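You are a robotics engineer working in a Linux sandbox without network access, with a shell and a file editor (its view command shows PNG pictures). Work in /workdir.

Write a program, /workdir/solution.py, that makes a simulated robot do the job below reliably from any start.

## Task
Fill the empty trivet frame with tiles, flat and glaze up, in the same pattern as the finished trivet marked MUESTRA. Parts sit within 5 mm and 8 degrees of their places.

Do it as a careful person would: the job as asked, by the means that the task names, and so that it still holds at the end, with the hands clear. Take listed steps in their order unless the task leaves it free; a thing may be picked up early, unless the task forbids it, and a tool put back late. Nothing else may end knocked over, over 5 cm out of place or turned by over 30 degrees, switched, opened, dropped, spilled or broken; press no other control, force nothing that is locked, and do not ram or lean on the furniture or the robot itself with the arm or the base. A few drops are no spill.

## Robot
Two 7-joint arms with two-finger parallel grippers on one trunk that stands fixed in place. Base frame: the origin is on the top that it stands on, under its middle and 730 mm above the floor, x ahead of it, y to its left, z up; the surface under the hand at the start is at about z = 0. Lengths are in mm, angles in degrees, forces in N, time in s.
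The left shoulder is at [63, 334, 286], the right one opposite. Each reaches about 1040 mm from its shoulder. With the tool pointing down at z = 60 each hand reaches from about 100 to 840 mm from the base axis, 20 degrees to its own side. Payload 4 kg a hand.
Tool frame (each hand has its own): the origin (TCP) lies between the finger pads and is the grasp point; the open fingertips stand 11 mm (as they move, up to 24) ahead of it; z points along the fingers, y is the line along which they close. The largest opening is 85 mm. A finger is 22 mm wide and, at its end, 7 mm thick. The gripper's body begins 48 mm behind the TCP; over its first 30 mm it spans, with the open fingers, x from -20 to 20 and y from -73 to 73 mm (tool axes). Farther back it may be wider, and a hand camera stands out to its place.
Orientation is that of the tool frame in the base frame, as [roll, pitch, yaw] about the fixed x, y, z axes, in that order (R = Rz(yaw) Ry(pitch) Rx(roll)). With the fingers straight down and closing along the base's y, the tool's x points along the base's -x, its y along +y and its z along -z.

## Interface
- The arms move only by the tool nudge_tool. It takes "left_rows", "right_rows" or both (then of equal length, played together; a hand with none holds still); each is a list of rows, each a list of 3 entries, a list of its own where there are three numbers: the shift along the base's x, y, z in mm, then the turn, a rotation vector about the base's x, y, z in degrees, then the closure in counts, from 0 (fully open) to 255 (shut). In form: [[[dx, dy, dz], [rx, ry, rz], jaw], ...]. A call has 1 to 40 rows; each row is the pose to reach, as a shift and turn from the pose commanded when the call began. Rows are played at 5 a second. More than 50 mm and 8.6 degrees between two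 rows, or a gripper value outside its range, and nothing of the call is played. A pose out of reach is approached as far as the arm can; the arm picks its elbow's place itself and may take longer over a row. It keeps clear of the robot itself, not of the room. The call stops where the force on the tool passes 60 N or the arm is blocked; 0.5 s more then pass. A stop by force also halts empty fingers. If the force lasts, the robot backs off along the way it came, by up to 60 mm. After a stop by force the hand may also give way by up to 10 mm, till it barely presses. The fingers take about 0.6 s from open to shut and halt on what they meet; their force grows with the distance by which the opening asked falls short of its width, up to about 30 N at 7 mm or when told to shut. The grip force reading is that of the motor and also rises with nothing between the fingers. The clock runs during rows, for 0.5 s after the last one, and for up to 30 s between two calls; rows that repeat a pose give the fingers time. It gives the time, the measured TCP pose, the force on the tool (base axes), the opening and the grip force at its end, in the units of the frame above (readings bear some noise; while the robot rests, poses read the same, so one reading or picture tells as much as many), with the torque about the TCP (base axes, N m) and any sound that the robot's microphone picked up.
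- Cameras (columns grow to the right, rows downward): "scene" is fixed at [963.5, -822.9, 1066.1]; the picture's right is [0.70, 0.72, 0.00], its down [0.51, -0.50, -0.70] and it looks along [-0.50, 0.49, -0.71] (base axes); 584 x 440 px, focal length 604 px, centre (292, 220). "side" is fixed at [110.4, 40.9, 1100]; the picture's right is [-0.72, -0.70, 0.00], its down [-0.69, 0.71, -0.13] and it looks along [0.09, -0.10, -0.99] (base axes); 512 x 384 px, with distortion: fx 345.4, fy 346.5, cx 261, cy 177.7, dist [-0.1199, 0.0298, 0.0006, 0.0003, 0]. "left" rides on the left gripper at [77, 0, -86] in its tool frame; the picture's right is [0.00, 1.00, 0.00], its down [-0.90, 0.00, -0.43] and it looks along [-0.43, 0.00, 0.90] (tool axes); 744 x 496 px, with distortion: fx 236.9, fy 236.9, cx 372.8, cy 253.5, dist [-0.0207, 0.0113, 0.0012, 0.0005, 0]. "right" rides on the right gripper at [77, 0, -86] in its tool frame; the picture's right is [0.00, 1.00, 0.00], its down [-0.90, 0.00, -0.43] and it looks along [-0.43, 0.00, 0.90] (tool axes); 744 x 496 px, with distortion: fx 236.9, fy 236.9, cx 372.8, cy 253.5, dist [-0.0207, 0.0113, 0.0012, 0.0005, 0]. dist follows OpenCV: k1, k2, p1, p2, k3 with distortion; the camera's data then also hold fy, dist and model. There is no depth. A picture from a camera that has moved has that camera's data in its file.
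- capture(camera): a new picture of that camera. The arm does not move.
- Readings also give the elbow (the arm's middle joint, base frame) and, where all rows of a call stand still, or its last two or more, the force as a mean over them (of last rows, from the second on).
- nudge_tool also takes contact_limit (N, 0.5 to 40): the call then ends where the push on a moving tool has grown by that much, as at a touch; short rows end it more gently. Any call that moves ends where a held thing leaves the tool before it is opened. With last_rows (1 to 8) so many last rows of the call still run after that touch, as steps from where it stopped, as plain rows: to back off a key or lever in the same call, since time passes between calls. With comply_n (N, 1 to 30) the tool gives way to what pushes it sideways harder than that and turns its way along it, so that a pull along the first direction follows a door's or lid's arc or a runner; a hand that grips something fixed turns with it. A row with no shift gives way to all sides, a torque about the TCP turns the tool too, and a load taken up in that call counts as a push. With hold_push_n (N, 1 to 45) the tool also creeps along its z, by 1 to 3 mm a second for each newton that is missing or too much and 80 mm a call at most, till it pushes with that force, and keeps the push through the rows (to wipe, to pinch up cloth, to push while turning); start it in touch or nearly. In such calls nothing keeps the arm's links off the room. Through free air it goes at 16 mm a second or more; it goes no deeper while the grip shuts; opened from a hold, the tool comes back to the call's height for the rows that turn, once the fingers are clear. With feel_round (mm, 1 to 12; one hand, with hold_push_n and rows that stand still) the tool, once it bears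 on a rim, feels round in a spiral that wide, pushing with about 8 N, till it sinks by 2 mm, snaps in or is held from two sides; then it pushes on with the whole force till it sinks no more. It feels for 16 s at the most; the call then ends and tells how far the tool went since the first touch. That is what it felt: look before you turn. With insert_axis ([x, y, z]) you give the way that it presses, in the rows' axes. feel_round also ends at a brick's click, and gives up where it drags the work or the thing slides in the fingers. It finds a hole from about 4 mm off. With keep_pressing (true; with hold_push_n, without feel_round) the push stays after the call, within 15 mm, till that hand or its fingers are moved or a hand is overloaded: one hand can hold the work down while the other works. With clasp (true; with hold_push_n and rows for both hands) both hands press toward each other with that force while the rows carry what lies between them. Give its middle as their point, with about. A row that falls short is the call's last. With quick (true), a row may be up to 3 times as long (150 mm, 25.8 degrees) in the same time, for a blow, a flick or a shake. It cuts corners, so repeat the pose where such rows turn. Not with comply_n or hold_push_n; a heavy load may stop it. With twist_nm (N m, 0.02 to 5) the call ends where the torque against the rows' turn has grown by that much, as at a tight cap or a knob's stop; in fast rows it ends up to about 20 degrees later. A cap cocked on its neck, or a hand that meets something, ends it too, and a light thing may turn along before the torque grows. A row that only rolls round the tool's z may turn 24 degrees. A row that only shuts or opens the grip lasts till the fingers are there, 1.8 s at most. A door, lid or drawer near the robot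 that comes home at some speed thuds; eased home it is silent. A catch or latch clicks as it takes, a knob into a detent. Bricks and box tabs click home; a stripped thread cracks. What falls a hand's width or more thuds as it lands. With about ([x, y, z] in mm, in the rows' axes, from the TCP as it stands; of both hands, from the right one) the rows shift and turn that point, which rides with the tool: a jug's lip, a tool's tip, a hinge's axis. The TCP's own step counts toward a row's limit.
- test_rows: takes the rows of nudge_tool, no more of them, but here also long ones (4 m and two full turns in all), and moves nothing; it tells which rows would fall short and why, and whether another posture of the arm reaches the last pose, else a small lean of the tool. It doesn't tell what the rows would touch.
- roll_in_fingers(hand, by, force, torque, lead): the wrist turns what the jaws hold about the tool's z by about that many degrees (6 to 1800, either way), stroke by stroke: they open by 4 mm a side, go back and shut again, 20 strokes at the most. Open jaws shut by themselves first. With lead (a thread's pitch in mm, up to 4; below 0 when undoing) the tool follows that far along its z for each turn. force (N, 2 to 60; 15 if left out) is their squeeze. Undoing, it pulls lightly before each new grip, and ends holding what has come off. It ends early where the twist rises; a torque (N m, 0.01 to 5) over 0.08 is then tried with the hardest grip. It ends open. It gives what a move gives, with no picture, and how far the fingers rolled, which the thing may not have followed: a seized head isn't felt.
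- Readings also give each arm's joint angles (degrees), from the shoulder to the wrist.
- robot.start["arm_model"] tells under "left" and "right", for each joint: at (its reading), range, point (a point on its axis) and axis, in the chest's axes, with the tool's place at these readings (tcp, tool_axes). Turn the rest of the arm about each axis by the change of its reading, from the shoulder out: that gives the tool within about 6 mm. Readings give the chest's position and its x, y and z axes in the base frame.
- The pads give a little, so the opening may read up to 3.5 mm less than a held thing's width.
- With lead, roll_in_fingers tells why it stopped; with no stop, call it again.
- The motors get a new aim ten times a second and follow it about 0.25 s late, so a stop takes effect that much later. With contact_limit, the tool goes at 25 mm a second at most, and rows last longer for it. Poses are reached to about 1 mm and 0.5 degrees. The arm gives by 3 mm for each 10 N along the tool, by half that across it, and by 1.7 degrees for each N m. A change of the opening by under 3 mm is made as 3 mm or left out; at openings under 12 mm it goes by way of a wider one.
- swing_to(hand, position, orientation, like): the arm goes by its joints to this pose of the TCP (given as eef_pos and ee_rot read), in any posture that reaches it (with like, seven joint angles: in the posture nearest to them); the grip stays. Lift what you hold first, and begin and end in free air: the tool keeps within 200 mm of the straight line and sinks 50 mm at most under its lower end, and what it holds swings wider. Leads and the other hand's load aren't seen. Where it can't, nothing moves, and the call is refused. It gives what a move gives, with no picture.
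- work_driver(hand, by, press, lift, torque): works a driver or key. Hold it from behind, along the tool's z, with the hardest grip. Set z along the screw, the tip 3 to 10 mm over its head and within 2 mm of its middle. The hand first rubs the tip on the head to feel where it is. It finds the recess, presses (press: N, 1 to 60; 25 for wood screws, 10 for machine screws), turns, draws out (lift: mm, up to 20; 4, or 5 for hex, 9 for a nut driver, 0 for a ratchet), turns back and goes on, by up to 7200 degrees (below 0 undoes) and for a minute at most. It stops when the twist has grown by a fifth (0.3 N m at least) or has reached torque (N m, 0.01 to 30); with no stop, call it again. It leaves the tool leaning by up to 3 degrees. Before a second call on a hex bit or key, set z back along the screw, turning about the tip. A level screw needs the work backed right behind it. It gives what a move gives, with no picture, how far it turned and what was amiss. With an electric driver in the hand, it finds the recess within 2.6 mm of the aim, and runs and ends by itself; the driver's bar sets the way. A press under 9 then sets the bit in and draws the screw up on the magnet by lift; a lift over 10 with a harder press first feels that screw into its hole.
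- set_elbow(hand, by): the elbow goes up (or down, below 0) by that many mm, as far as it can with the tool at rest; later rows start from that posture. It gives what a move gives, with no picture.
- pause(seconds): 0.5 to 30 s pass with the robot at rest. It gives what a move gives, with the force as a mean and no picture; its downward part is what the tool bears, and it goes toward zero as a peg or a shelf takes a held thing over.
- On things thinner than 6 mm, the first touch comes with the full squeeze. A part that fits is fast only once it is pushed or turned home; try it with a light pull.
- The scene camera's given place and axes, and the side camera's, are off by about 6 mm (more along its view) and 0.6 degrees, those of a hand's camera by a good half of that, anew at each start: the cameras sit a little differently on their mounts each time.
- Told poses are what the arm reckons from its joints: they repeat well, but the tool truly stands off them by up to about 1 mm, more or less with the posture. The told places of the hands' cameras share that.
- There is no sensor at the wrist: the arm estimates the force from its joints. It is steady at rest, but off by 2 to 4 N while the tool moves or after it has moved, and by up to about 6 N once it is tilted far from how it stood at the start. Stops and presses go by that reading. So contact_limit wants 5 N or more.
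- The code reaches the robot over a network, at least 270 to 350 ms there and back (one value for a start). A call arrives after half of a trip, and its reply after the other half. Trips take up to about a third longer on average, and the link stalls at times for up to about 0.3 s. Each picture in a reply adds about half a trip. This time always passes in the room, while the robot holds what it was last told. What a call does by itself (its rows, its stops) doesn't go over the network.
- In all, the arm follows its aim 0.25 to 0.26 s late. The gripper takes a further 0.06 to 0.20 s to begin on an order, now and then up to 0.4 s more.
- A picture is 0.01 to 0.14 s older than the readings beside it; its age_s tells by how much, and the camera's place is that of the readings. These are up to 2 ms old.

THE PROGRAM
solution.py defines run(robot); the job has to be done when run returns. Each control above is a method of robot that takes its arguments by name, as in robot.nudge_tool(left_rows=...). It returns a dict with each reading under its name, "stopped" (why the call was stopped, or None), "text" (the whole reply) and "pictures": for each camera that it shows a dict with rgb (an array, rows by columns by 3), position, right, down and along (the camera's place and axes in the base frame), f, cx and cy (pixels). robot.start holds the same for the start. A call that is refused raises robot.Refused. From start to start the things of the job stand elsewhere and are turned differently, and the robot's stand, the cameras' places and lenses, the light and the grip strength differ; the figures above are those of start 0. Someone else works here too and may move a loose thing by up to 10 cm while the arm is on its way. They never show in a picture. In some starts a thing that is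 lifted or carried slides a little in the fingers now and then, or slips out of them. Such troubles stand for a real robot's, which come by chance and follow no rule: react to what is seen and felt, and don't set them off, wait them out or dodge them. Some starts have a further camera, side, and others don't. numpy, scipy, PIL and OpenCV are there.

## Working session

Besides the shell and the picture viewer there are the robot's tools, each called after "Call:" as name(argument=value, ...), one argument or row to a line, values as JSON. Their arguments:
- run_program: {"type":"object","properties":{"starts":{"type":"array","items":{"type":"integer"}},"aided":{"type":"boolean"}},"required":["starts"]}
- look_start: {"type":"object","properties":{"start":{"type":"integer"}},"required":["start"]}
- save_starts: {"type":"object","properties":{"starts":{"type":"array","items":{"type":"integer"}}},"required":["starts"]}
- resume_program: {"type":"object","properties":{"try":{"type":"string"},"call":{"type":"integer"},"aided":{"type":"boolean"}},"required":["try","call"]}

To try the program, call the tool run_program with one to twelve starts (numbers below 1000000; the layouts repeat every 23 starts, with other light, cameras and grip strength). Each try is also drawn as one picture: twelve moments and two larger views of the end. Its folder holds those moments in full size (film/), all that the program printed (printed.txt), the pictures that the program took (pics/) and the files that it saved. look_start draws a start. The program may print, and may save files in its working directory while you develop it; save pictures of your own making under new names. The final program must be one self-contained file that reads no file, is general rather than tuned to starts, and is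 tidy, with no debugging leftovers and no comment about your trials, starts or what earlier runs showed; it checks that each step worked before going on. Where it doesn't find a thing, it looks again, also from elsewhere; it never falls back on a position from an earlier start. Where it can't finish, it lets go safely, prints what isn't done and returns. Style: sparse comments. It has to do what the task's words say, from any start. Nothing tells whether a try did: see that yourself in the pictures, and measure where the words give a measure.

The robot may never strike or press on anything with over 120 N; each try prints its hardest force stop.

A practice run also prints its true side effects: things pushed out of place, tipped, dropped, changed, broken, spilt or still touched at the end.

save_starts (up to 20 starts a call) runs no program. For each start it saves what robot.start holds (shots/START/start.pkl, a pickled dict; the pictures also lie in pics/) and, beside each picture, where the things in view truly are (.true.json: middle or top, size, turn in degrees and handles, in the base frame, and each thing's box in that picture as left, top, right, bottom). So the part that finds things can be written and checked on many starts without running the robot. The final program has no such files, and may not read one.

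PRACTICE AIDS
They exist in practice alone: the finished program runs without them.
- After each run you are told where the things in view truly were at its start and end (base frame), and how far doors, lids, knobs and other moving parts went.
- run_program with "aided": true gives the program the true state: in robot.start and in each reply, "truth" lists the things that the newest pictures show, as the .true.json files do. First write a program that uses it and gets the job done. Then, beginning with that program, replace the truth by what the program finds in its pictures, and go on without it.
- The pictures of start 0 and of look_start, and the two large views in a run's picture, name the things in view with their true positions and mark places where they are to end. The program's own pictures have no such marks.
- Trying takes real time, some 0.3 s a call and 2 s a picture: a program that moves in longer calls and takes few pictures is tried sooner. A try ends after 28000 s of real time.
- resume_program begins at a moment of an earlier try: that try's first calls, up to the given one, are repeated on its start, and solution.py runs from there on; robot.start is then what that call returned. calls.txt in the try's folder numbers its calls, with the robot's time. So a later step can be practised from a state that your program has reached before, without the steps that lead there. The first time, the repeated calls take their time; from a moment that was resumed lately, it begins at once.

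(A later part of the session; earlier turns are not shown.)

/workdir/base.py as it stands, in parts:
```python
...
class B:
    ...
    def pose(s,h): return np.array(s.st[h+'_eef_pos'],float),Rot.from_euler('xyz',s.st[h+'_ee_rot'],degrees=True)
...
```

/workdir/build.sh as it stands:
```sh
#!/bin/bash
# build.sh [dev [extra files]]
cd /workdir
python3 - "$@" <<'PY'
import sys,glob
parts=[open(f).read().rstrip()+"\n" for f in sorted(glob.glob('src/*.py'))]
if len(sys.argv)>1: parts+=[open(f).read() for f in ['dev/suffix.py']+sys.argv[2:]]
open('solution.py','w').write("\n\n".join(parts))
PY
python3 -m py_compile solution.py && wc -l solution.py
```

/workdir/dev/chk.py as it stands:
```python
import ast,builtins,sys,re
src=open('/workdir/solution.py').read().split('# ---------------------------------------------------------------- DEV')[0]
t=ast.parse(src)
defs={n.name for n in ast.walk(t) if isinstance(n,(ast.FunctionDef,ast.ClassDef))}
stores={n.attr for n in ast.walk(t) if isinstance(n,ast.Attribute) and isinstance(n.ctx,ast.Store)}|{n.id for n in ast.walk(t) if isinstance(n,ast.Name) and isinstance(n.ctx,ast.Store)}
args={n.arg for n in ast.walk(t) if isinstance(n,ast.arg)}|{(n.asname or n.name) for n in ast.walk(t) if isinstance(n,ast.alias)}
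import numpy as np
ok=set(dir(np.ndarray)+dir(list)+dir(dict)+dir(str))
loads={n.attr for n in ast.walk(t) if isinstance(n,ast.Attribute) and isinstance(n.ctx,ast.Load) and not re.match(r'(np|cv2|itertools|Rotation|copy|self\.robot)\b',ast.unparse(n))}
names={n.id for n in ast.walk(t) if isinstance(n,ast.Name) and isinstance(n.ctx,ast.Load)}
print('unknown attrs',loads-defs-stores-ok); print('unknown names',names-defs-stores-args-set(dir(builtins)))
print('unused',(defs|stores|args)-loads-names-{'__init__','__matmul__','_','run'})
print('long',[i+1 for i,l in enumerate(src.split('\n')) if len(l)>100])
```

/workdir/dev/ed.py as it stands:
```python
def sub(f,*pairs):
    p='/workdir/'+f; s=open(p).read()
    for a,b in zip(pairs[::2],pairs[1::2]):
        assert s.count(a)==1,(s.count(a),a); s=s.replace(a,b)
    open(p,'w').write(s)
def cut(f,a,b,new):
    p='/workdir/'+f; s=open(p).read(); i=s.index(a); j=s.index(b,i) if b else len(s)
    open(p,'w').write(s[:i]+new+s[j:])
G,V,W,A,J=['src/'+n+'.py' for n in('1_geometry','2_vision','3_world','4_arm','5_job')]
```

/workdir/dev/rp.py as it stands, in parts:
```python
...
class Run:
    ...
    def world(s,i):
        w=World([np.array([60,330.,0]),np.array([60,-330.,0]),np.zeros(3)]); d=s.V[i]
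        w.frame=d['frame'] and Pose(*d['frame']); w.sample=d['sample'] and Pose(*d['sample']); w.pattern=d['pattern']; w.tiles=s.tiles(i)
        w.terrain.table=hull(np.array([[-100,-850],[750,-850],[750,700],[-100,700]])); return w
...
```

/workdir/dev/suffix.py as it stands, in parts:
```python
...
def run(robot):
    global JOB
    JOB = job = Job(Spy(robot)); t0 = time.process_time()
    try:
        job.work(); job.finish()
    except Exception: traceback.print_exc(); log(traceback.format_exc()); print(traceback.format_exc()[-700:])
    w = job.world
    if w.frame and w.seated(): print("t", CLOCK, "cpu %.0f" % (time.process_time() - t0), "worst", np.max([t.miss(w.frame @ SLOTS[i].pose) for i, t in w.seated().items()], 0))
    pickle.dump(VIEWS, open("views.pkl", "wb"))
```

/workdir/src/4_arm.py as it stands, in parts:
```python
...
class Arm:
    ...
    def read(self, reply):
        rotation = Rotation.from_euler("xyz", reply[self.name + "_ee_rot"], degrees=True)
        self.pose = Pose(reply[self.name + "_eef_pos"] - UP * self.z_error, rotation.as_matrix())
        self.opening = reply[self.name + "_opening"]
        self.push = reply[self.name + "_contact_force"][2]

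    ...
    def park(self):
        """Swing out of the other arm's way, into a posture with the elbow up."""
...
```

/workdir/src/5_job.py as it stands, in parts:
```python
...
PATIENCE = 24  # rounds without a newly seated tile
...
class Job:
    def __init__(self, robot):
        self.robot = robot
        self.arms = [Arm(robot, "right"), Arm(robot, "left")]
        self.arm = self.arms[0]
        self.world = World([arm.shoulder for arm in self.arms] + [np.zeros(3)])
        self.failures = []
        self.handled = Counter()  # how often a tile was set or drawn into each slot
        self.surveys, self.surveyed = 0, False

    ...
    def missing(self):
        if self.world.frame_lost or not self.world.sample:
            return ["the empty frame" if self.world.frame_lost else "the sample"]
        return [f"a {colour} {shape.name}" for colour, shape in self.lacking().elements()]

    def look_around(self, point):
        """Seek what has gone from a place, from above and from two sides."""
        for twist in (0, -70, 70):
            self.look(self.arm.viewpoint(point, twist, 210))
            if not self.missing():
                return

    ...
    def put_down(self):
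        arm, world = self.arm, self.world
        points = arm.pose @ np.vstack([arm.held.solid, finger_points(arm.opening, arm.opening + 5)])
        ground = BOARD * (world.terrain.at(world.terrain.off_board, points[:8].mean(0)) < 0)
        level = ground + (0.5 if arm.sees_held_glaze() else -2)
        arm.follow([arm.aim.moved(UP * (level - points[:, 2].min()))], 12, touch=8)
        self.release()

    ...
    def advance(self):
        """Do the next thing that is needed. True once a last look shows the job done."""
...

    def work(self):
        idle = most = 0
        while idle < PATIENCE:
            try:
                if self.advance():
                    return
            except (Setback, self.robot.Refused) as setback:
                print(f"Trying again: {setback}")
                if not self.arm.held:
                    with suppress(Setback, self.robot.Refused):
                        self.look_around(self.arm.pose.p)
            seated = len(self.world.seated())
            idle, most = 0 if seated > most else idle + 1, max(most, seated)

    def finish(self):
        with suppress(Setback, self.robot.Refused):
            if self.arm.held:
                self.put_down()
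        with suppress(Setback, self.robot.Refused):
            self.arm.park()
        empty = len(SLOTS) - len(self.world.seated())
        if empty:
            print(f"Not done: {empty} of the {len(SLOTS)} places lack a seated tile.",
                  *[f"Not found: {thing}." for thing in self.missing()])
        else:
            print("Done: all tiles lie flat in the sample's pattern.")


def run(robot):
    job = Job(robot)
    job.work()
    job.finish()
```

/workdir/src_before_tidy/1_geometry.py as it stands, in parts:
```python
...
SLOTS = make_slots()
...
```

```bash
cd /workdir && python3 - <<'EOF'
exec(open('dev/ed.py').read())
sub(J,
'''        self.robot = robot
        self.arms =''','''        self.setbacks = (Setback, robot.Refused, ValueError, cv2.error)  # a fit may fail, too
        self.arms =''')
cut(J,'    def work(self):',None,'''    def work(self):
        """Go on as long as there is progress. True if the job got done."""
        idle = most = 0
        while idle < PATIENCE:
            try:
                if self.advance():
                    return True
            except self.setbacks as setback:
                print(f"Trying again: {setback}")
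                if not self.arm.held:
                    with suppress(*self.setbacks):
                        self.look_around(self.arm.pose.p)
            seated = len(self.world.seated())
            idle, most = 0 if seated > most else idle + 1, max(most, seated)
        return False

    def withdraw(self):
        with suppress(*self.setbacks):
            if self.arm.held:
                self.put_down()
        with suppress(*self.setbacks):
            self.arm.park()


def run(robot):
    job = Job(robot)
    done = job.work()
    job.withdraw()
    if done:
        print("Done: all tiles lie flat in the sample's pattern.")
    else:
        print(f"Not done: {len(job.world.seated())} of the {len(SLOTS)} tiles are seated.",
              *[f"Not found: {thing}." for thing in job.missing()])
''')
sub('dev/suffix.py','job.work(); job.finish()','done = job.work(); job.withdraw(); print("Done" if done else ("NOT DONE", job.missing()))')
EOF
grep -n "self.robot" src/5_job.py; ./build.sh && python3 dev/chk.py; ./build.sh dev
```

```text
1828 solution.py
unknown attrs {'elements', 'support', 'as_matrix', 'Refused', '_replace'}
unknown names {'setback'}
unused set()
long []
1899 solution.py
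```

Call:
run_program(
  starts=[100,101,102,103,104,105,106,107,108,109,110,111],
)

```text
start 100: the program ran to its end; ended at 1002 s after 586 calls; force stops 0; side effects: none; picture: runs/025_start100/film.png
truly, at the start (base frame, mm): empty trivet frame middle [238.0, -251.0, 9.0], turned -93.0 degrees; green diamond tile middle [172.0, -81.0, 14.0], turned -30.0 degrees; yellow diamond tile middle [436.0, -385.0, 15.0], turned -146.0 degrees; green diamond tile middle [402.0, -638.0, 15.0], turned -83.0 degrees; yellow diamond tile middle [351.0, -53.0, 15.0], turned -95.0 degrees; green diamond tile middle [321.0, 103.0, 15.0], turned -101.0 degrees; yellow diamond tile middle [211.0, -497.0, 15.0], turned 0.0 degrees; green diamond tile middle [354.0, -425.0, 15.0], turned 80.0 degrees; yellow diamond tile middle [283.0, -30.0, 15.0], turned -77.0 degrees; blue square tile middle [249.0, 90.0, 15.0], turned -30.0 degrees; blue square tile middle [392.0, 109.0, 15.0], turned -140.0 degrees; blue square tile middle [97.0, -563.0, 7.0], turned -161.0 degrees; blue square tile middle [442.0, -467.0, 15.0], turned -177.0 degrees; cut tile board middle [326.0, -514.0, 4.0], turned -86.0 degrees; black diamond tile middle [423.0, -53.0, 15.0], turned -97.0 degrees; finished trivet middle [503.0, -228.0, 28.0], turned -92.0 degrees
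truly, at the end (base frame, mm): empty trivet frame middle [238.0, -251.0, 9.0], turned -93.0 degrees; green diamond tile middle [199.0, -264.0, 17.0], turned 20.0 degrees; yellow diamond tile middle [275.0, -269.0, 17.0], turned 155.0 degrees; green diamond tile middle [252.0, -291.0, 17.0], turned -70.0 degrees; yellow diamond tile middle [256.0, -215.0, 17.0], turned -115.0 degrees; green diamond tile middle [224.0, -212.0, 17.0], turned -71.0 degrees; yellow diamond tile middle [201.0, -233.0, 17.0], turned 155.0 degrees; green diamond tile middle [278.0, -237.0, 17.0], turned -160.0 degrees; yellow diamond tile middle [221.0, -285.0, 17.0], turned -116.0 degrees; blue square tile middle [187.0, -195.0, 17.0], turned -93.0 degrees; blue square tile middle [181.0, -302.0, 17.0], turned 177.0 degrees; blue square tile middle [294.0, -199.0, 17.0], turned -93.0 degrees; blue square tile middle [289.0, -308.0, 17.0], turned 177.0 degrees; cut tile board middle [326.0, -514.0, 4.0], turned -86.0 degrees; black diamond tile middle [286.0, -448.0, 15.0], turned -93.0 degrees; orange t-shirt middle [427.0, 308.0, 37.0], its own corners (two of the hem, then the upper outer ends) [[359.0, 306.0, 8.0], [415.0, 310.0, 8.0], [459.0, 213.0, 7.0], [372.0, 385.0, 7.0]], the middle of its top edge [530.0, 297.0, 8.0], 21% lying open
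Trying again: the tile slipped out of the fingers
Trying again: the tile has slid in the fingers
Trying again: the tile slipped out of the fingers
Trying again: the tile slipped out of the fingers
Trying again: the tile slipped out of the fingers
Trying again: the tile slipped out of the fingers
Done
t [1001.9, 586] cpu 49 worst [2.6 0.5]

start 101: the program ran to its end; ended at 639 s after 362 calls; force stops 0; side effects: none; picture: runs/025_start101/film.png
truly, at the start (base frame, mm): empty trivet frame middle [276.0, -252.0, 9.0], turned -84.0 degrees; green diamond tile middle [195.0, -81.0, 15.0], turned -113.0 degrees; yellow diamond tile middle [423.0, -401.0, 15.0], turned -175.0 degrees; green diamond tile middle [439.0, -499.0, 15.0], turned -177.0 degrees; yellow diamond tile middle [375.0, 89.0, 15.0], turned -1.0 degrees; green diamond tile middle [294.0, 113.0, 15.0], turned 68.0 degrees; yellow diamond tile middle [59.0, -528.0, 7.0], turned -44.0 degrees; green diamond tile middle [316.0, -597.0, 15.0], turned 99.0 degrees; yellow diamond tile middle [279.0, -53.0, 15.0], turned -97.0 degrees; blue square tile middle [217.0, 85.0, 15.0], turned 111.0 degrees; blue square tile middle [463.0, 49.0, 13.0], turned 172.0 degrees; blue square tile middle [220.0, -634.0, 15.0], turned 62.0 degrees; blue square tile middle [455.0, -641.0, 13.0], turned 90.0 degrees; black diamond tile middle [423.0, -53.0, 15.0], turned -97.0 degrees; black diamond tile middle [279.0, -437.0, 15.0], turned -96.0 degrees; cut tile board middle [315.0, -505.0, 4.0], turned -90.0 degrees
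truly, at the end (base frame, mm): empty trivet frame middle [276.0, -252.0, 9.0], turned -84.0 degrees; green diamond tile middle [257.0, -216.0, 17.0], turned -62.0 degrees; yellow diamond tile middle [315.0, -265.0, 17.0], turned 164.0 degrees; green diamond tile middle [313.0, -233.0, 17.0], turned -151.0 degrees; yellow diamond tile middle [238.0, -241.0, 17.0], turned -17.0 degrees; green diamond tile middle [239.0, -273.0, 17.0], turned 29.0 degrees; yellow diamond tile middle [264.0, -292.0, 17.0], turned 74.0 degrees; green diamond tile middle [295.0, -290.0, 17.0], turned 118.0 degrees; yellow diamond tile middle [289.0, -213.0, 17.0], turned -106.0 degrees; blue square tile middle [217.0, -205.0, 17.0], turned 96.0 degrees; blue square tile middle [324.0, -193.0, 17.0], turned -174.0 degrees; blue square tile middle [335.0, -301.0, 17.0], turned 96.0 degrees; blue square tile middle [228.0, -312.0, 17.0], turned 96.0 degrees; cut tile board middle [315.0, -505.0, 4.0], turned -90.0 degrees; black diamond tile middle [279.0, -437.0, 15.0], turned -96.0 degrees; orange t-shirt middle [427.0, 308.0, 37.0], its own corners (two of the hem, then the upper outer ends) [[359.0, 306.0, 8.0], [415.0, 310.0, 8.0], [459.0, 213.0, 7.0], [372.0, 385.0, 7.0]], the middle of its top edge [530.0, 297.0, 8.0], 21% lying open
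Done
t [639.3, 362] cpu 26 worst [2.4 0.7]

start 102: the program ran to its end; ended at 807 s after 449 calls; force stops 0; side effects: none; picture: runs/025_start102/film.png
truly, at the start (base frame, mm): empty trivet frame middle [231.0, -244.0, 9.0], turned 100.0 degrees; green diamond tile middle [198.0, -82.0, 15.0], turned 6.0 degrees; yellow diamond tile middle [421.0, -543.0, 15.0], turned -1.0 degrees; green diamond tile middle [451.0, -422.0, 14.0], turned -1.0 degrees; yellow diamond tile middle [351.0, -53.0, 15.0], turned -95.0 degrees; green diamond tile middle [343.0, 57.0, 15.0], turned 119.0 degrees; yellow diamond tile middle [196.0, -470.0, 15.0], turned -89.0 degrees; green diamond tile middle [303.0, -596.0, 15.0], turned 37.0 degrees; yellow diamond tile middle [279.0, -53.0, 15.0], turned -97.0 degrees; blue square tile middle [236.0, 98.0, 15.0], turned 1.0 degrees; blue square tile middle [449.0, 65.0, 15.0], turned -75.0 degrees; blue square tile middle [142.0, -569.0, 11.0], turned 97.0 degrees; blue square tile middle [433.0, -602.0, 15.0], turned -117.0 degrees; black diamond tile middle [423.0, -53.0, 15.0], turned -97.0 degrees; star tile board middle [315.0, 15.0, 4.0], turned -90.0 degrees; cut tile board middle [306.0, -498.0, 4.0], turned -91.0 degrees
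truly, at the end (base frame, mm): empty trivet frame middle [231.0, -244.0, 9.0], turned 100.0 degrees; green diamond tile middle [267.0, -222.0, 17.0], turned 32.0 degrees; yellow diamond tile middle [190.0, -234.0, 17.0], turned 168.0 degrees; green diamond tile middle [195.0, -266.0, 17.0], turned 32.0 degrees; yellow diamond tile middle [222.0, -282.0, 17.0], turned -103.0 degrees; green diamond tile middle [209.0, -208.0, 17.0], turned 122.0 degrees; yellow diamond tile middle [271.0, -254.0, 17.0], turned -13.0 degrees; green diamond tile middle [253.0, -280.0, 17.0], turned 122.0 degrees; yellow diamond tile middle [241.0, -204.0, 17.0], turned -103.0 degrees; blue square tile middle [169.0, -200.0, 17.0], turned 10.0 degrees; blue square tile middle [293.0, -288.0, 17.0], turned -170.0 degrees; blue square tile middle [187.0, -306.0, 17.0], turned -80.0 degrees; blue square tile middle [275.0, -181.0, 17.0], turned -80.0 degrees; cut tile board middle [306.0, -498.0, 4.0], turned -91.0 degrees; black diamond tile middle [271.0, -429.0, 15.0], turned -98.0 degrees; orange t-shirt middle [427.0, 308.0, 37.0], its own corners (two of the hem, then the upper outer ends) [[359.0, 306.0, 8.0], [415.0, 310.0, 8.0], [459.0, 213.0, 7.0], [372.0, 385.0, 7.0]], the middle of its top edge [530.0, 297.0, 8.0], 21% lying open
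Trying again: the tile slipped out of the fingers
Done
t [807.0, 449] cpu 34 worst [2.4 0.7]

start 103: the program ran to its end; ended at 611 s after 345 calls; force stops 0; side effects: none; picture: runs/025_start103/film.png
truly, at the start (base frame, mm): empty trivet frame middle [286.0, -226.0, 9.0], turned -90.0 degrees; green diamond tile middle [209.0, -35.0, 15.0], turned -123.0 degrees; yellow diamond tile middle [409.0, -462.0, 15.0], turned -135.0 degrees; green diamond tile middle [301.0, -528.0, 15.0], turned -140.0 degrees; yellow diamond tile middle [343.0, -49.0, 15.0], turned -75.0 degrees; green diamond tile middle [308.0, 75.0, 15.0], turned -102.0 degrees; yellow diamond tile middle [229.0, -448.0, 15.0], turned -99.0 degrees; green diamond tile middle [447.0, -635.0, 15.0], turned 136.0 degrees; yellow diamond tile middle [279.0, -53.0, 15.0], turned -97.0 degrees; blue square tile middle [244.0, 109.0, 15.0], turned 168.0 degrees; blue square tile middle [382.0, 35.0, 15.0], turned 23.0 degrees; blue square tile middle [121.0, -536.0, 7.0], turned 86.0 degrees; blue square tile middle [408.0, -559.0, 15.0], turned -95.0 degrees; black diamond tile middle [423.0, -53.0, 15.0], turned -97.0 degrees; star tile board middle [315.0, 15.0, 4.0], turned -90.0 degrees; cut tile board middle [323.0, -499.0, 4.0], turned -97.0 degrees
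truly, at the end (base frame, mm): empty trivet frame middle [286.0, -226.0, 9.0], turned -90.0 degrees; green diamond tile middle [325.0, -210.0, 17.0], turned -157.0 degrees; yellow diamond tile middle [323.0, -243.0, 17.0], turned 159.0 degrees; green diamond tile middle [301.0, -265.0, 17.0], turned -67.0 degrees; yellow diamond tile middle [270.0, -263.0, 17.0], turned -114.0 degrees; green diamond tile middle [247.0, -241.0, 17.0], turned -157.0 degrees; yellow diamond tile middle [250.0, -210.0, 17.0], turned -22.0 degrees; green diamond tile middle [270.0, -187.0, 17.0], turned 113.0 degrees; yellow diamond tile middle [302.0, -189.0, 17.0], turned -111.0 degrees; blue square tile middle [232.0, -279.0, 17.0], turned 179.0 degrees; blue square tile middle [232.0, -171.0, 17.0], turned -1.0 degrees; blue square tile middle [340.0, -172.0, 17.0], turned 180.0 degrees; blue square tile middle [340.0, -279.0, 17.0], turned -90.0 degrees; cut tile board middle [323.0, -499.0, 4.0], turned -97.0 degrees; black diamond tile middle [294.0, -427.0, 15.0], turned -103.0 degrees; orange t-shirt middle [427.0, 308.0, 37.0], its own corners (two of the hem, then the upper outer ends) [[359.0, 306.0, 8.0], [415.0, 310.0, 8.0], [459.0, 213.0, 7.0], [372.0, 385.0, 7.0]], the middle of its top edge [530.0, 297.0, 8.0], 21% lying open
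Done
t [611.0, 345] cpu 23 worst [2.1 2.1]

start 104: the program ran to its end; ended at 640 s after 380 calls; force stops 0; side effects: none; picture: runs/025_start104/film.png
truly, at the start (base frame, mm): empty trivet frame middle [280.0, -195.0, 9.0], turned -90.0 degrees; green diamond tile middle [186.0, -33.0, 15.0], turned 9.0 degrees; yellow diamond tile middle [376.0, -405.0, 15.0], turned -56.0 degrees; green diamond tile middle [462.0, -412.0, 15.0], turned 121.0 degrees; yellow diamond tile middle [351.0, -3.0, 15.0], turned -95.0 degrees; green diamond tile middle [316.0, 153.0, 15.0], turned -64.0 degrees; yellow diamond tile middle [235.0, -406.0, 15.0], turned 87.0 degrees; green diamond tile middle [269.0, -579.0, 15.0], turned -24.0 degrees; yellow diamond tile middle [287.0, -40.0, 15.0], turned 95.0 degrees; blue square tile middle [235.0, 86.0, 15.0], turned -41.0 degrees; blue square tile middle [397.0, 173.0, 15.0], turned -60.0 degrees; blue square tile middle [170.0, -558.0, 14.0], turned 53.0 degrees; blue square tile middle [451.0, -507.0, 15.0], turned -90.0 degrees; black diamond tile middle [423.0, -3.0, 15.0], turned -97.0 degrees; finished trivet middle [508.0, -197.0, 28.0], turned -102.0 degrees; cut tile board middle [323.0, -467.0, 4.0], turned -95.0 degrees
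truly, at the end (base frame, mm): empty trivet frame middle [280.0, -195.0, 9.0], turned -90.0 degrees; green diamond tile middle [241.0, -211.0, 17.0], turned 23.0 degrees; yellow diamond tile middle [317.0, -211.0, 17.0], turned -23.0 degrees; green diamond tile middle [319.0, -179.0, 17.0], turned -157.0 degrees; yellow diamond tile middle [264.0, -232.0, 17.0], turned -112.0 degrees; green diamond tile middle [265.0, -157.0, 17.0], turned -67.0 degrees; yellow diamond tile middle [244.0, -179.0, 17.0], turned 158.0 degrees; green diamond tile middle [296.0, -235.0, 17.0], turned -67.0 degrees; yellow diamond tile middle [296.0, -158.0, 17.0], turned 68.0 degrees; blue square tile middle [226.0, -141.0, 17.0], turned -90.0 degrees; blue square tile middle [226.0, -249.0, 17.0], turned -90.0 degrees; blue square tile middle [334.0, -141.0, 17.0], turned -180.0 degrees; blue square tile middle [334.0, -248.0, 17.0], turned -90.0 degrees; cut tile board middle [323.0, -467.0, 4.0], turned -95.0 degrees; black diamond tile middle [292.0, -397.0, 15.0], turned -101.0 degrees; orange t-shirt middle [427.0, 358.0, 37.0], its own corners (two of the hem, then the upper outer ends) [[359.0, 356.0, 8.0], [415.0, 360.0, 8.0], [459.0, 263.0, 7.0], [372.0, 435.0, 7.0]], the middle of its top edge [530.0, 347.0, 8.0], 21% lying open
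Trying again: the tile has slid in the fingers
Done
t [639.3, 380] cpu 26 worst [2.3 0.7]

start 105: the program ran to its end; ended at 722 s after 412 calls; force stops 0; side effects: none; picture: runs/025_start105/film.png
truly, at the start (base frame, mm): empty trivet frame middle [225.0, -132.0, 9.0], turned -1.0 degrees; green diamond tile middle [166.0, 46.0, 13.0], turned 3.0 degrees; yellow diamond tile middle [380.0, -335.0, 15.0], turned -101.0 degrees; green diamond tile middle [365.0, -423.0, 15.0], turned 16.0 degrees; yellow diamond tile middle [336.0, 181.0, 15.0], turned -119.0 degrees; green diamond tile middle [425.0, 230.0, 15.0], turned -176.0 degrees; yellow diamond tile middle [222.0, -539.0, 13.0], turned -91.0 degrees; green diamond tile middle [326.0, -513.0, 15.0], turned -51.0 degrees; yellow diamond tile middle [333.0, 67.0, 15.0], turned -122.0 degrees; blue square tile middle [254.0, 136.0, 15.0], turned -164.0 degrees; blue square tile middle [441.0, 153.0, 15.0], turned 141.0 degrees; blue square tile middle [260.0, -424.0, 15.0], turned -162.0 degrees; blue square tile middle [444.0, -520.0, 15.0], turned -162.0 degrees; black diamond tile middle [423.0, 47.0, 15.0], turned -97.0 degrees; finished trivet middle [484.0, -138.0, 28.0], turned -80.0 degrees; cut tile board middle [324.0, -420.0, 4.0], turned -103.0 degrees
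truly, at the end (base frame, mm): empty trivet frame middle [225.0, -132.0, 9.0], turned -1.0 degrees; green diamond tile middle [240.0, -172.0, 17.0], turned -69.0 degrees; yellow diamond tile middle [262.0, -150.0, 17.0], turned -24.0 degrees; green diamond tile middle [211.0, -93.0, 17.0], turned 112.0 degrees; yellow diamond tile middle [189.0, -117.0, 17.0], turned 157.0 degrees; green diamond tile middle [186.0, -147.0, 17.0], turned 21.0 degrees; yellow diamond tile middle [241.0, -95.0, 17.0], turned 67.0 degrees; green diamond tile middle [265.0, -117.0, 17.0], turned 22.0 degrees; yellow diamond tile middle [210.0, -169.0, 17.0], turned -114.0 degrees; blue square tile middle [170.0, -185.0, 17.0], turned 179.0 degrees; blue square tile middle [280.0, -80.0, 17.0], turned 89.0 degrees; blue square tile middle [172.0, -78.0, 17.0], turned 179.0 degrees; blue square tile middle [278.0, -187.0, 17.0], turned -91.0 degrees; cut tile board middle [324.0, -420.0, 4.0], turned -103.0 degrees; orange t-shirt middle [427.0, 408.0, 37.0], its own corners (two of the hem, then the upper outer ends) [[359.0, 406.0, 8.0], [415.0, 410.0, 8.0], [459.0, 313.0, 7.0], [372.0, 485.0, 7.0]], the middle of its top edge [530.0, 397.0, 8.0], 21% lying open; black diamond tile middle [305.0, -345.0, 15.0], turned -110.0 degrees
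Trying again: a green tile is no longer where it was seen
Done
t [721.8, 412] cpu 30 worst [2.3 1. ]

start 106: the program ran to its end; ended at 840 s after 461 calls; force stops 0; side effects: none; picture: runs/025_start106/film.png
truly, at the start (base frame, mm): empty trivet frame middle [273.0, -210.0, 9.0], turned -94.0 degrees; green diamond tile middle [191.0, 4.0, 15.0], turned -25.0 degrees; yellow diamond tile middle [351.0, -387.0, 15.0], turned -89.0 degrees; green diamond tile middle [447.0, -394.0, 15.0], turned 77.0 degrees; yellow diamond tile middle [358.0, -10.0, 15.0], turned -95.0 degrees; green diamond tile middle [379.0, 62.0, 15.0], turned 177.0 degrees; yellow diamond tile middle [212.0, -493.0, 15.0], turned -56.0 degrees; green diamond tile middle [353.0, -596.0, 13.0], turned -125.0 degrees; yellow diamond tile middle [286.0, -10.0, 15.0], turned -96.0 degrees; blue square tile middle [258.0, 141.0, 15.0], turned 97.0 degrees; blue square tile middle [433.0, 155.0, 15.0], turned -111.0 degrees; blue square tile middle [132.0, -432.0, 7.0], turned 102.0 degrees; blue square tile middle [440.0, -532.0, 15.0], turned -135.0 degrees; black diamond tile middle [430.0, -10.0, 15.0], turned -97.0 degrees; finished trivet middle [520.0, -188.0, 28.0], turned -84.0 degrees; cut tile board middle [315.0, -455.0, 4.0], turned -90.0 degrees
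truly, at the end (base frame, mm): empty trivet frame middle [211.0, -183.0, 9.0], turned -99.0 degrees; green diamond tile middle [202.0, -142.0, 17.0], turned -77.0 degrees; yellow diamond tile middle [234.0, -147.0, 17.0], turned 58.0 degrees; green diamond tile middle [253.0, -173.0, 17.0], turned -166.0 degrees; yellow diamond tile middle [246.0, -204.0, 17.0], turned -32.0 degrees; green diamond tile middle [221.0, -224.0, 17.0], turned 103.0 degrees; yellow diamond tile middle [176.0, -160.0, 17.0], turned -32.0 degrees; green diamond tile middle [170.0, -192.0, 17.0], turned -166.0 degrees; yellow diamond tile middle [191.0, -217.0, 17.0], turned -122.0 degrees; blue square tile middle [167.0, -121.0, 17.0], turned 81.0 degrees; blue square tile middle [150.0, -228.0, 17.0], turned 172.0 degrees; blue square tile middle [256.0, -245.0, 17.0], turned 171.0 degrees; blue square tile middle [273.0, -138.0, 17.0], turned -99.0 degrees; cut tile board middle [315.0, -455.0, 4.0], turned -90.0 degrees; black diamond tile middle [279.0, -387.0, 15.0], turned -96.0 degrees; orange t-shirt middle [426.0, 358.0, 37.0], its own corners (two of the hem, then the upper outer ends) [[359.0, 356.0, 8.0], [415.0, 360.0, 8.0], [459.0, 263.0, 7.0], [372.0, 435.0, 7.0]], the middle of its top edge [530.0, 347.0, 8.0], 21% lying open
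Trying again: the views of the frame disagree
Trying again: the tile slipped out of the fingers
Trying again: the tile slipped out of the fingers
Done
t [839.6, 461] cpu 32 worst [2.4 1.1]

start 107: the program ran to its end; ended at 807 s after 446 calls; force stops 0; side effects: none; picture: runs/025_start107/film.png
truly, at the start (base frame, mm): empty trivet frame middle [230.0, -244.0, 9.0], turned -98.0 degrees; green diamond tile middle [217.0, -20.0, 15.0], turned -113.0 degrees; yellow diamond tile middle [279.0, -571.0, 15.0], turned 78.0 degrees; green diamond tile middle [466.0, -637.0, 13.0], turned 144.0 degrees; yellow diamond tile middle [368.0, -95.0, 15.0], turned -95.0 degrees; green diamond tile middle [449.0, 131.0, 15.0], turned -176.0 degrees; yellow diamond tile middle [207.0, -437.0, 15.0], turned -83.0 degrees; green diamond tile middle [428.0, -390.0, 15.0], turned -100.0 degrees; yellow diamond tile middle [293.0, -52.0, 15.0], turned -96.0 degrees; blue square tile middle [239.0, 125.0, 15.0], turned -79.0 degrees; blue square tile middle [379.0, 53.0, 15.0], turned 131.0 degrees; blue square tile middle [206.0, -586.0, 15.0], turned 36.0 degrees; blue square tile middle [383.0, -519.0, 15.0], turned -133.0 degrees; cut tile board middle [315.0, -505.0, 4.0], turned -90.0 degrees; black diamond tile middle [279.0, -437.0, 15.0], turned -96.0 degrees; black diamond tile middle [437.0, -50.0, 15.0], turned -96.0 degrees
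truly, at the end (base frame, mm): empty trivet frame middle [230.0, -244.0, 9.0], turned -98.0 degrees; green diamond tile middle [220.0, -203.0, 17.0], turned -76.0 degrees; yellow diamond tile middle [264.0, -264.0, 17.0], turned 149.0 degrees; green diamond tile middle [270.0, -234.0, 17.0], turned -166.0 degrees; yellow diamond tile middle [251.0, -209.0, 17.0], turned -121.0 degrees; green diamond tile middle [189.0, -254.0, 17.0], turned -165.0 degrees; yellow diamond tile middle [194.0, -223.0, 17.0], turned -30.0 degrees; green diamond tile middle [240.0, -286.0, 17.0], turned 105.0 degrees; yellow diamond tile middle [208.0, -278.0, 17.0], turned -121.0 degrees; blue square tile middle [275.0, -306.0, 17.0], turned -98.0 degrees; blue square tile middle [184.0, -184.0, 17.0], turned 82.0 degrees; blue square tile middle [168.0, -290.0, 17.0], turned 172.0 degrees; blue square tile middle [291.0, -198.0, 17.0], turned -98.0 degrees; cut tile board middle [315.0, -505.0, 4.0], turned -90.0 degrees; black diamond tile middle [279.0, -437.0, 15.0], turned -96.0 degrees; orange t-shirt middle [427.0, 308.0, 37.0], its own corners (two of the hem, then the upper outer ends) [[359.0, 306.0, 8.0], [415.0, 310.0, 8.0], [459.0, 213.0, 7.0], [372.0, 385.0, 7.0]], the middle of its top edge [530.0, 297.0, 8.0], 21% lying open
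Trying again: the fingers did not close on the tile's flanks
Trying again: the tile has slid in the fingers
Trying again: the tile slipped out of the fingers
Done
t [806.6, 446] cpu 34 worst [2.3 0.6]

start 108: the program ran to its end; ended at 665 s after 386 calls; force stops 0; side effects: none; picture: runs/025_start108/film.png
truly, at the start (base frame, mm): empty trivet frame middle [266.0, -191.0, 9.0], turned 173.0 degrees; green diamond tile middle [164.0, -16.0, 13.0], turned 157.0 degrees; yellow diamond tile middle [462.0, -580.0, 14.0], turned -9.0 degrees; green diamond tile middle [423.0, -399.0, 15.0], turned 150.0 degrees; yellow diamond tile middle [351.0, -3.0, 15.0], turned -95.0 degrees; green diamond tile middle [341.0, 111.0, 15.0], turned 114.0 degrees; yellow diamond tile middle [207.0, -387.0, 15.0], turned -83.0 degrees; green diamond tile middle [301.0, -561.0, 15.0], turned 3.0 degrees; yellow diamond tile middle [279.0, -3.0, 15.0], turned -97.0 degrees; blue square tile middle [237.0, 136.0, 15.0], turned 12.0 degrees; blue square tile middle [452.0, 130.0, 15.0], turned 125.0 degrees; blue square tile middle [161.0, -512.0, 12.0], turned -78.0 degrees; blue square tile middle [422.0, -478.0, 15.0], turned 43.0 degrees; black diamond tile middle [423.0, -3.0, 15.0], turned -97.0 degrees; star tile board middle [315.0, 65.0, 4.0], turned -90.0 degrees; cut tile board middle [315.0, -455.0, 4.0], turned -90.0 degrees
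truly, at the end (base frame, mm): empty trivet frame middle [266.0, -191.0, 9.0], turned 173.0 degrees; green diamond tile middle [225.0, -202.0, 17.0], turned 16.0 degrees; yellow diamond tile middle [286.0, -156.0, 17.0], turned 60.0 degrees; green diamond tile middle [307.0, -180.0, 17.0], turned -164.0 degrees; yellow diamond tile middle [229.0, -171.0, 17.0], turned -30.0 degrees; green diamond tile middle [277.0, -232.0, 17.0], turned 106.0 degrees; yellow diamond tile middle [302.0, -211.0, 17.0], turned -29.0 degrees; green diamond tile middle [255.0, -150.0, 17.0], turned 106.0 degrees; yellow diamond tile middle [246.0, -226.0, 17.0], turned -120.0 degrees; blue square tile middle [205.0, -238.0, 17.0], turned -7.0 degrees; blue square tile middle [326.0, -144.0, 17.0], turned 83.0 degrees; blue square tile middle [219.0, -131.0, 17.0], turned 83.0 degrees; blue square tile middle [313.0, -251.0, 17.0], turned 83.0 degrees; cut tile board middle [315.0, -455.0, 4.0], turned -90.0 degrees; black diamond tile middle [279.0, -387.0, 15.0], turned -96.0 degrees; orange t-shirt middle [426.0, 358.0, 37.0], its own corners (two of the hem, then the upper outer ends) [[359.0, 356.0, 8.0], [415.0, 360.0, 8.0], [459.0, 263.0, 7.0], [372.0, 435.0, 7.0]], the middle of its top edge [530.0, 347.0, 8.0], 21% lying open
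Done
t [665.1, 386] cpu 27 worst [2.3 0.7]

start 109: the program ran to its end; ended at 860 s after 480 calls; force stops 0; side effects: none; picture: runs/025_start109/film.png
truly, at the start (base frame, mm): empty trivet frame middle [277.0, -261.0, 9.0], turned -90.0 degrees; green diamond tile middle [312.0, 41.0, 15.0], turned -98.0 degrees; yellow diamond tile middle [409.0, -549.0, 15.0], turned -135.0 degrees; green diamond tile middle [459.0, -430.0, 14.0], turned 132.0 degrees; yellow diamond tile middle [351.0, -53.0, 15.0], turned -95.0 degrees; green diamond tile middle [360.0, 128.0, 15.0], turned -11.0 degrees; yellow diamond tile middle [230.0, -587.0, 15.0], turned -63.0 degrees; green diamond tile middle [387.0, -638.0, 14.0], turned -10.0 degrees; yellow diamond tile middle [237.0, -100.0, 15.0], turned 83.0 degrees; blue square tile middle [217.0, 136.0, 15.0], turned 95.0 degrees; blue square tile middle [463.0, 101.0, 13.0], turned -76.0 degrees; blue square tile middle [113.0, -583.0, 7.0], turned -113.0 degrees; blue square tile middle [322.0, -568.0, 15.0], turned -165.0 degrees; black diamond tile middle [279.0, -433.0, 15.0], turned -98.0 degrees; cut tile board middle [313.0, -502.0, 4.0], turned -92.0 degrees; black diamond tile middle [423.0, -53.0, 15.0], turned -97.0 degrees
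truly, at the end (base frame, mm): empty trivet frame middle [277.0, -261.0, 9.0], turned -90.0 degrees; green diamond tile middle [262.0, -222.0, 17.0], turned -67.0 degrees; yellow diamond tile middle [294.0, -224.0, 17.0], turned -113.0 degrees; green diamond tile middle [317.0, -245.0, 17.0], turned -157.0 degrees; yellow diamond tile middle [240.0, -246.0, 17.0], turned -21.0 degrees; green diamond tile middle [294.0, -300.0, 17.0], turned -67.0 degrees; yellow diamond tile middle [314.0, -277.0, 17.0], turned -23.0 degrees; green diamond tile middle [239.0, -277.0, 17.0], turned -157.0 degrees; yellow diamond tile middle [262.0, -299.0, 17.0], turned 68.0 degrees; blue square tile middle [223.0, -208.0, 17.0], turned 91.0 degrees; blue square tile middle [331.0, -207.0, 17.0], turned -90.0 degrees; blue square tile middle [223.0, -316.0, 17.0], turned 0.0 degrees; blue square tile middle [331.0, -315.0, 17.0], turned -90.0 degrees; cut tile board middle [313.0, -502.0, 4.0], turned -92.0 degrees; black diamond tile middle [279.0, -433.0, 15.0], turned -98.0 degrees; orange t-shirt middle [427.0, 308.0, 37.0], its own corners (two of the hem, then the upper outer ends) [[359.0, 306.0, 8.0], [415.0, 310.0, 8.0], [459.0, 213.0, 7.0], [372.0, 385.0, 7.0]], the middle of its top edge [530.0, 297.0, 8.0], 21% lying open
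Trying again: the tile slipped out of the fingers
Trying again: the tile slipped out of the fingers
Trying again: the tile slipped out of the fingers
Trying again: the tile has slid in the fingers
Done
t [860.2, 480] cpu 37 worst [2.4 1.1]

start 110: the program ran to its end; ended at 735 s after 418 calls; force stops 0; side effects: none; picture: runs/025_start110/film.png
truly, at the start (base frame, mm): empty trivet frame middle [270.0, -255.0, 9.0], turned -89.0 degrees; green diamond tile middle [303.0, 26.0, 15.0], turned -1.0 degrees; yellow diamond tile middle [351.0, -437.0, 15.0], turned -89.0 degrees; green diamond tile middle [464.0, -436.0, 12.0], turned 72.0 degrees; yellow diamond tile middle [344.0, -57.0, 15.0], turned -94.0 degrees; green diamond tile middle [322.0, 101.0, 15.0], turned 11.0 degrees; yellow diamond tile middle [207.0, -437.0, 15.0], turned -83.0 degrees; green diamond tile middle [360.0, -628.0, 15.0], turned -172.0 degrees; yellow diamond tile middle [258.0, -52.0, 15.0], turned 136.0 degrees; blue square tile middle [215.0, 60.0, 15.0], turned -86.0 degrees; blue square tile middle [394.0, 29.0, 15.0], turned -37.0 degrees; blue square tile middle [86.0, -481.0, 7.0], turned 22.0 degrees; blue square tile middle [272.0, -644.0, 13.0], turned 35.0 degrees; cut tile board middle [315.0, -505.0, 4.0], turned -90.0 degrees; black diamond tile middle [416.0, -56.0, 15.0], turned -96.0 degrees; black diamond tile middle [279.0, -437.0, 15.0], turned -96.0 degrees
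truly, at the end (base frame, mm): empty trivet frame middle [270.0, -255.0, 9.0], turned -89.0 degrees; green diamond tile middle [309.0, -239.0, 17.0], turned 24.0 degrees; yellow diamond tile middle [308.0, -270.0, 17.0], turned -21.0 degrees; green diamond tile middle [232.0, -272.0, 17.0], turned 24.0 degrees; yellow diamond tile middle [255.0, -292.0, 17.0], turned -112.0 degrees; green diamond tile middle [254.0, -217.0, 17.0], turned -66.0 degrees; yellow diamond tile middle [285.0, -217.0, 17.0], turned 69.0 degrees; green diamond tile middle [287.0, -294.0, 17.0], turned -66.0 degrees; yellow diamond tile middle [233.0, -240.0, 17.0], turned 159.0 degrees; blue square tile middle [215.0, -203.0, 17.0], turned -88.0 degrees; blue square tile middle [217.0, -310.0, 17.0], turned -89.0 degrees; blue square tile middle [323.0, -200.0, 17.0], turned 92.0 degrees; blue square tile middle [326.0, -308.0, 17.0], turned 92.0 degrees; cut tile board middle [315.0, -505.0, 4.0], turned -90.0 degrees; black diamond tile middle [279.0, -437.0, 15.0], turned -96.0 degrees; orange t-shirt middle [427.0, 308.0, 37.0], its own corners (two of the hem, then the upper outer ends) [[359.0, 306.0, 8.0], [415.0, 310.0, 8.0], [459.0, 213.0, 7.0], [372.0, 385.0, 7.0]], the middle of its top edge [530.0, 297.0, 8.0], 21% lying open
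Trying again: the fingers did not close on the tile's flanks
Done
t [734.7, 418] cpu 29 worst [2.  0.7]

start 111: the program ran to its end; ended at 676 s after 400 calls; force stops 0; side effects: none; picture: runs/025_start111/film.png
truly, at the start (base frame, mm): empty trivet frame middle [227.0, -86.0, 9.0], turned 83.0 degrees; green diamond tile middle [224.0, 104.0, 15.0], turned -92.0 degrees; yellow diamond tile middle [363.0, -282.0, 15.0], turned -94.0 degrees; green diamond tile middle [437.0, -319.0, 15.0], turned 25.0 degrees; yellow diamond tile middle [368.0, 99.0, 15.0], turned -96.0 degrees; green diamond tile middle [386.0, 237.0, 15.0], turned -103.0 degrees; yellow diamond tile middle [169.0, -364.0, 13.0], turned -171.0 degrees; green diamond tile middle [360.0, -484.0, 15.0], turned -73.0 degrees; yellow diamond tile middle [296.0, 101.0, 15.0], turned -98.0 degrees; blue square tile middle [263.0, 183.0, 15.0], turned -160.0 degrees; blue square tile middle [460.0, 256.0, 15.0], turned -143.0 degrees; blue square tile middle [248.0, -455.0, 15.0], turned -177.0 degrees; blue square tile middle [295.0, -374.0, 15.0], turned 92.0 degrees; finished trivet middle [493.0, -83.0, 28.0], turned -88.0 degrees; black diamond tile middle [440.0, 97.0, 15.0], turned -99.0 degrees; cut tile board middle [321.0, -347.0, 4.0], turned -95.0 degrees
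truly, at the end (base frame, mm): empty trivet frame middle [227.0, -86.0, 9.0], turned 83.0 degrees; green diamond tile middle [216.0, -45.0, 17.0], turned -74.0 degrees; yellow diamond tile middle [264.0, -107.0, 17.0], turned -29.0 degrees; green diamond tile middle [268.0, -75.0, 17.0], turned 16.0 degrees; yellow diamond tile middle [208.0, -122.0, 17.0], turned -119.0 degrees; green diamond tile middle [187.0, -97.0, 17.0], turned -164.0 degrees; yellow diamond tile middle [192.0, -65.0, 17.0], turned -29.0 degrees; green diamond tile middle [238.0, -127.0, 17.0], turned 106.0 degrees; yellow diamond tile middle [247.0, -51.0, 17.0], turned -118.0 degrees; blue square tile middle [180.0, -27.0, 17.0], turned 174.0 degrees; blue square tile middle [287.0, -39.0, 17.0], turned 173.0 degrees; blue square tile middle [275.0, -146.0, 17.0], turned -97.0 degrees; blue square tile middle [167.0, -134.0, 17.0], turned 84.0 degrees; orange t-shirt middle [426.0, 458.0, 37.0], its own corners (two of the hem, then the upper outer ends) [[359.0, 456.0, 8.0], [415.0, 460.0, 8.0], [459.0, 363.0, 7.0], [372.0, 535.0, 7.0]], the middle of its top edge [530.0, 447.0, 8.0], 21% lying open; small wash basket middle [430.0, 448.0, 33.0], turned -90.0 degrees; cut tile board middle [321.0, -347.0, 4.0], turned -95.0 degrees
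Trying again: the fingers did not close on the tile's flanks
Done
t [675.8, 400] cpu 30 worst [2.1 0.9]
```

```bash
cd /workdir && for r in 107 110 111; do echo == $r; n=$(grep -n "did not close" runs/025_start$r/dev.txt | head -1 | cut -d: -f1); sed -n "$((n-5)),$((n+4))p" runs/025_start$r/dev.txt | sed 's/t\[-0\.  0\.\]//g; s/  */ /g; s/\[ /[/g' | cut -c1-200; done
```

```text
== 107
[135 c66] TAKE left blue [378.1 52.6 22. ] y-3.6 [-45. 42.8 54.8 4.8 0. 0. 0. ] slot 3 cost 2.7
[137 c67] play l 1 [378.1 52.6 90. ] e [0. 0.2 0. ] [0. -0. -0.2] F 1.6 op 54.4 J3/7 [-6.9, 2.3] 
[140 c68] play l 11 [378.1 52.6 39. ] e [0.2 0.4 -0. ] [0. -0. -0.1] F 1.8 op 54.4 J3/7 [-5.8, 1.4] 
[142 c69] play l 2 [378.1 52.6 39. ] e [0.2 0.3 0.1] [-0. 0. -0.2] F 1.9 op 0.0 J3/7 [-5.9, 1.4] 
[144 c70] play l 2 [378.1 52.6 39. ] e [0.2 0.3 0.1] [-0. 0. -0.2] F 1.9 op 54.1 J3/7 [-5.8, 1.4] 
[144 c70] SETBACK take the fingers did not close on the tile's flanks
[146 c71] play l 4 [378.1 52.6 100. ] e [-0.6 -0. -0.1] [-0.1 -0.1 -0.1] F -0.2 op 54.1 J3/7 [-7.3, 2.3] 
[147 c72] play l 3 [363.2 66. 210. ] e [-0.1 0.7 0.6] [0.1 -0.2 -0.1] F 0.5 op 85.3 J3/7 [-7.3, -2.8] 
[147 c73] view 21 frame False n 14 seated 0 +blue[316.8 76.9 22. ] y-93.5 
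[150 c74] play l 4 [303.5 91.9 100. ] e [0.3 -0.3 -0.2] [0. 0.3 -0.1] F -0.7 op 85.3 J3/7 [-8.7, -1.8] 
== 110
[212 c112] TAKE right blue [271.8 -645.3 20.5] y-9.3 t[13.4 0.1] [-45. 42.8 56.8 9. 0. -12. 0. ] slot None cost 12.1
[217 c113] play r 14 [266.2 -646.7 90. ] e [-0.2 -0.4 -0.6] [0.2 0.2 0.2] F 1.5 op 56.8 J3/7 [-1.8, 17.6] 
[220 c114] play r 12 [269.2 -644.6 33.4] e [-0.1 0.4 -0.3] [0.3 0.1 -0. ] F 1.0 op 56.8 J3/7 [-3.3, 19.5] 
[222 c115] play r 2 [269.2 -644.6 33.4] e [-0.3 -0. -0. ] [0.2 0.1 -0. ] F 0.0 op 0.0 J3/7 [-3.3, 19.5] 
[224 c116] play r 2 [269.2 -644.6 33.4] e [-0.3 -0. -0. ] [0.2 0.1 -0. ] F -0.1 op 56.4 J3/7 [-3.3, 19.5] 
[224 c116] SETBACK take the fingers did not close on the tile's flanks
[226 c117] play r 4 [269.2 -644.6 100. ] e [-0.2 0.5 -0.2] [0. 0. -0.] F -2.0 op 56.4 J3/7 [-2.9, 15.7] 
[227 c118] play r 3 [257.8 -627.9 210. ] e [-0.3 -0.3 0.2] [-0.1 -0.3 0. ] F -0.7 op 85.1 J3/7 [5.6, 2.4] 
[227 c119] view 32 frame False n 14 seated 2 +blue[194.4 -698.3 14. ] y-110.8 
[230 c120] play r 5 [185.9 -680.2 100. ] e [-0.9 0.1 -0.4] [0. 0.2 0.1] F 2.3 op 85.1 J3/7 [9.6, 12.6] 
== 111
[303 c172] TAKE right green [224.3 103.2 22. ] y-91.9 [202.5 29.9 41.9 4.8 -5. 0. 0. ] slot 1 cost 4.4
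[306 c173] play r 1 [226. 98.5 90. ] e [0.3 -0.1 -0.2] [0. 0.2 -0.1] F 1.0 op 42.3 J3/7 [-42.2, 10.4] 
[309 c174] play r 10 [226. 98.5 40.4] e [0.4 -0.1 -0.4] [0. 0.2 0. ] F 2.0 op 42.3 J3/7 [-37.9, 7.3] 
[311 c175] play r 2 [226. 98.5 40.4] e [-0. 0.5 -0. ] [0. 0.2 0. ] F 1.7 op 0.0 J3/7 [-37.9, 7.2] 
[312 c176] play r 2 [226. 98.5 40.4] e [-0. 0.4 -0. ] [0. 0.2 0. ] F 1.7 op 41.5 J3/7 [-37.9, 7.2] 
[312 c176] SETBACK take the fingers did not close on the tile's flanks
[314 c177] play r 4 [226. 98.5 100. ] e [0.1 0.4 0.4] [0.2 0.2 0. ] F -0.6 op 41.5 J3/7 [-42.4, 11.4] 
[316 c178] play r 8 [218.8 80.2 210. ] e [0.5 -0.5 0.4] [0.1 -0.1 -0. ] F 0.6 op 85.3 J3/7 [-38.5, -17.8] 
[316 c179] view 45 frame [226.5 -87.3 0. ] y-7.0 n 14 seated 4 +green[280.2 180.5 22. ] y-92.4 
[322 c180] play r 14 [425.2 -333.5 100. ] e [-0.4 -0.7 -0.2] [0.1 0.2 -0.1] F 0.8 op 85.3 J3/7 [-25.9, 29.9] 
```

View /workdir/runs/025_start106/film.png

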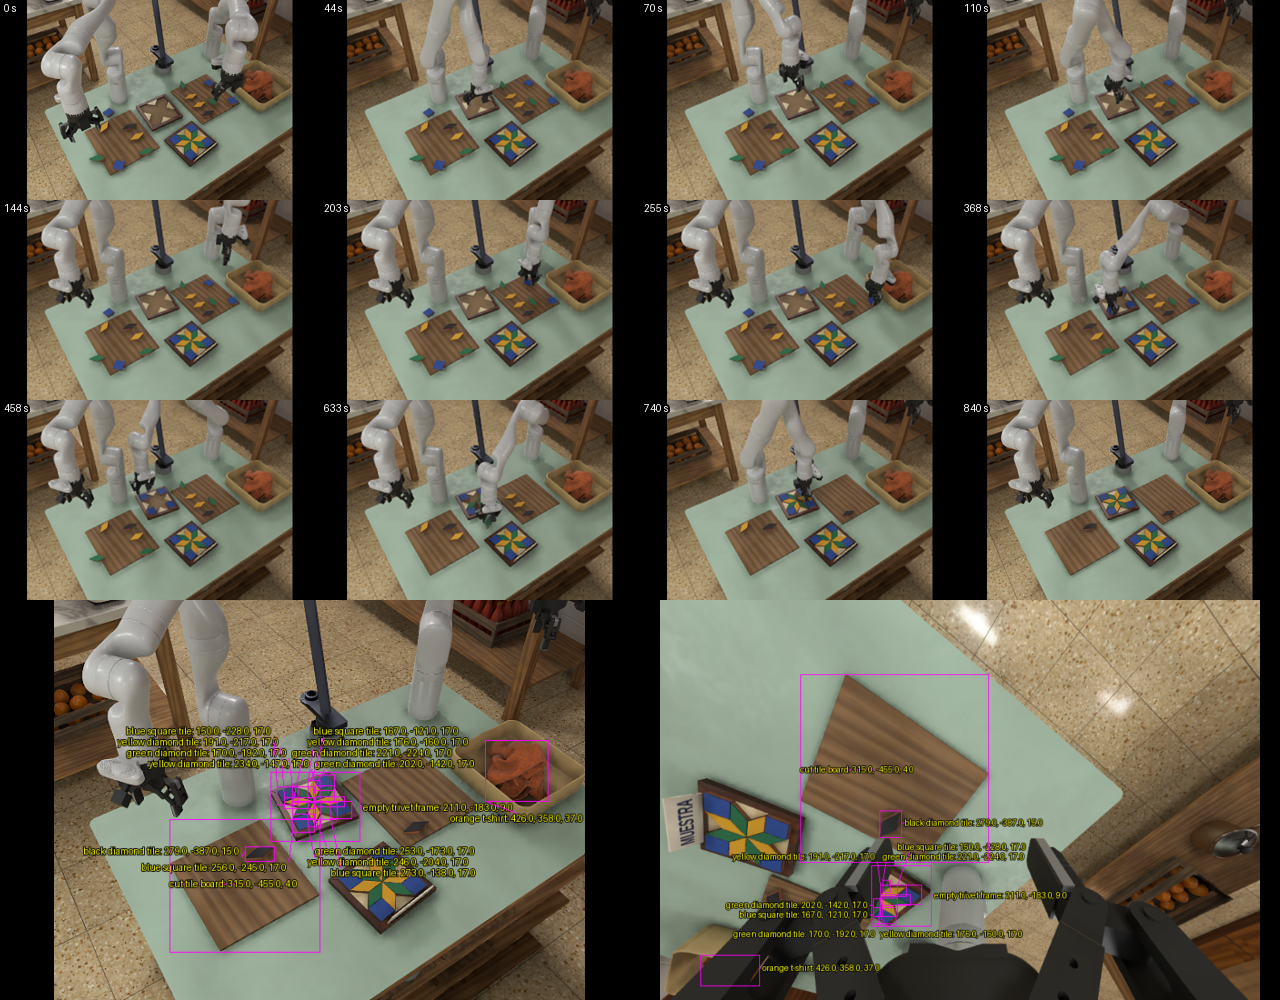

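```bash
cd /workdir && ./build.sh && python3 dev/chk.py && grep -n "open(\|pickle\|DEV\|log(" solution.py; cp solution.py final_v1.py; ls runs/025_start106 runs/025_start106/film | head -40; tail -15 solution.py
```

```text
1828 solution.py
unknown attrs {'elements', 'support', '_replace', 'Refused', 'as_matrix'}
unknown names {'setback'}
unused set()
long []
runs/025_start106:
calls.txt
dev.txt
film
film.png
pics
printed.txt
solution.py
views.pkl

runs/025_start106/film:
00_0s.png
01_44s.png
02_70s.png
03_110s.png
04_144s.png
05_203s.png
06_255s.png
07_368s.png
08_458s.png
09_633s.png
10_740s.png
11_840s.png
            if self.arm.held:
                self.put_down()
        with suppress(*self.setbacks):
            self.arm.park()


def run(robot):
    job = Job(robot)
    done = job.work()
    job.withdraw()
    if done:
        print("Done: all tiles lie flat in the sample's pattern.")
    else:
        print(f"Not done: {len(job.world.seated())} of the {len(SLOTS)} tiles are seated.",
              *[f"Not found: {thing}." for thing in job.missing()])
```

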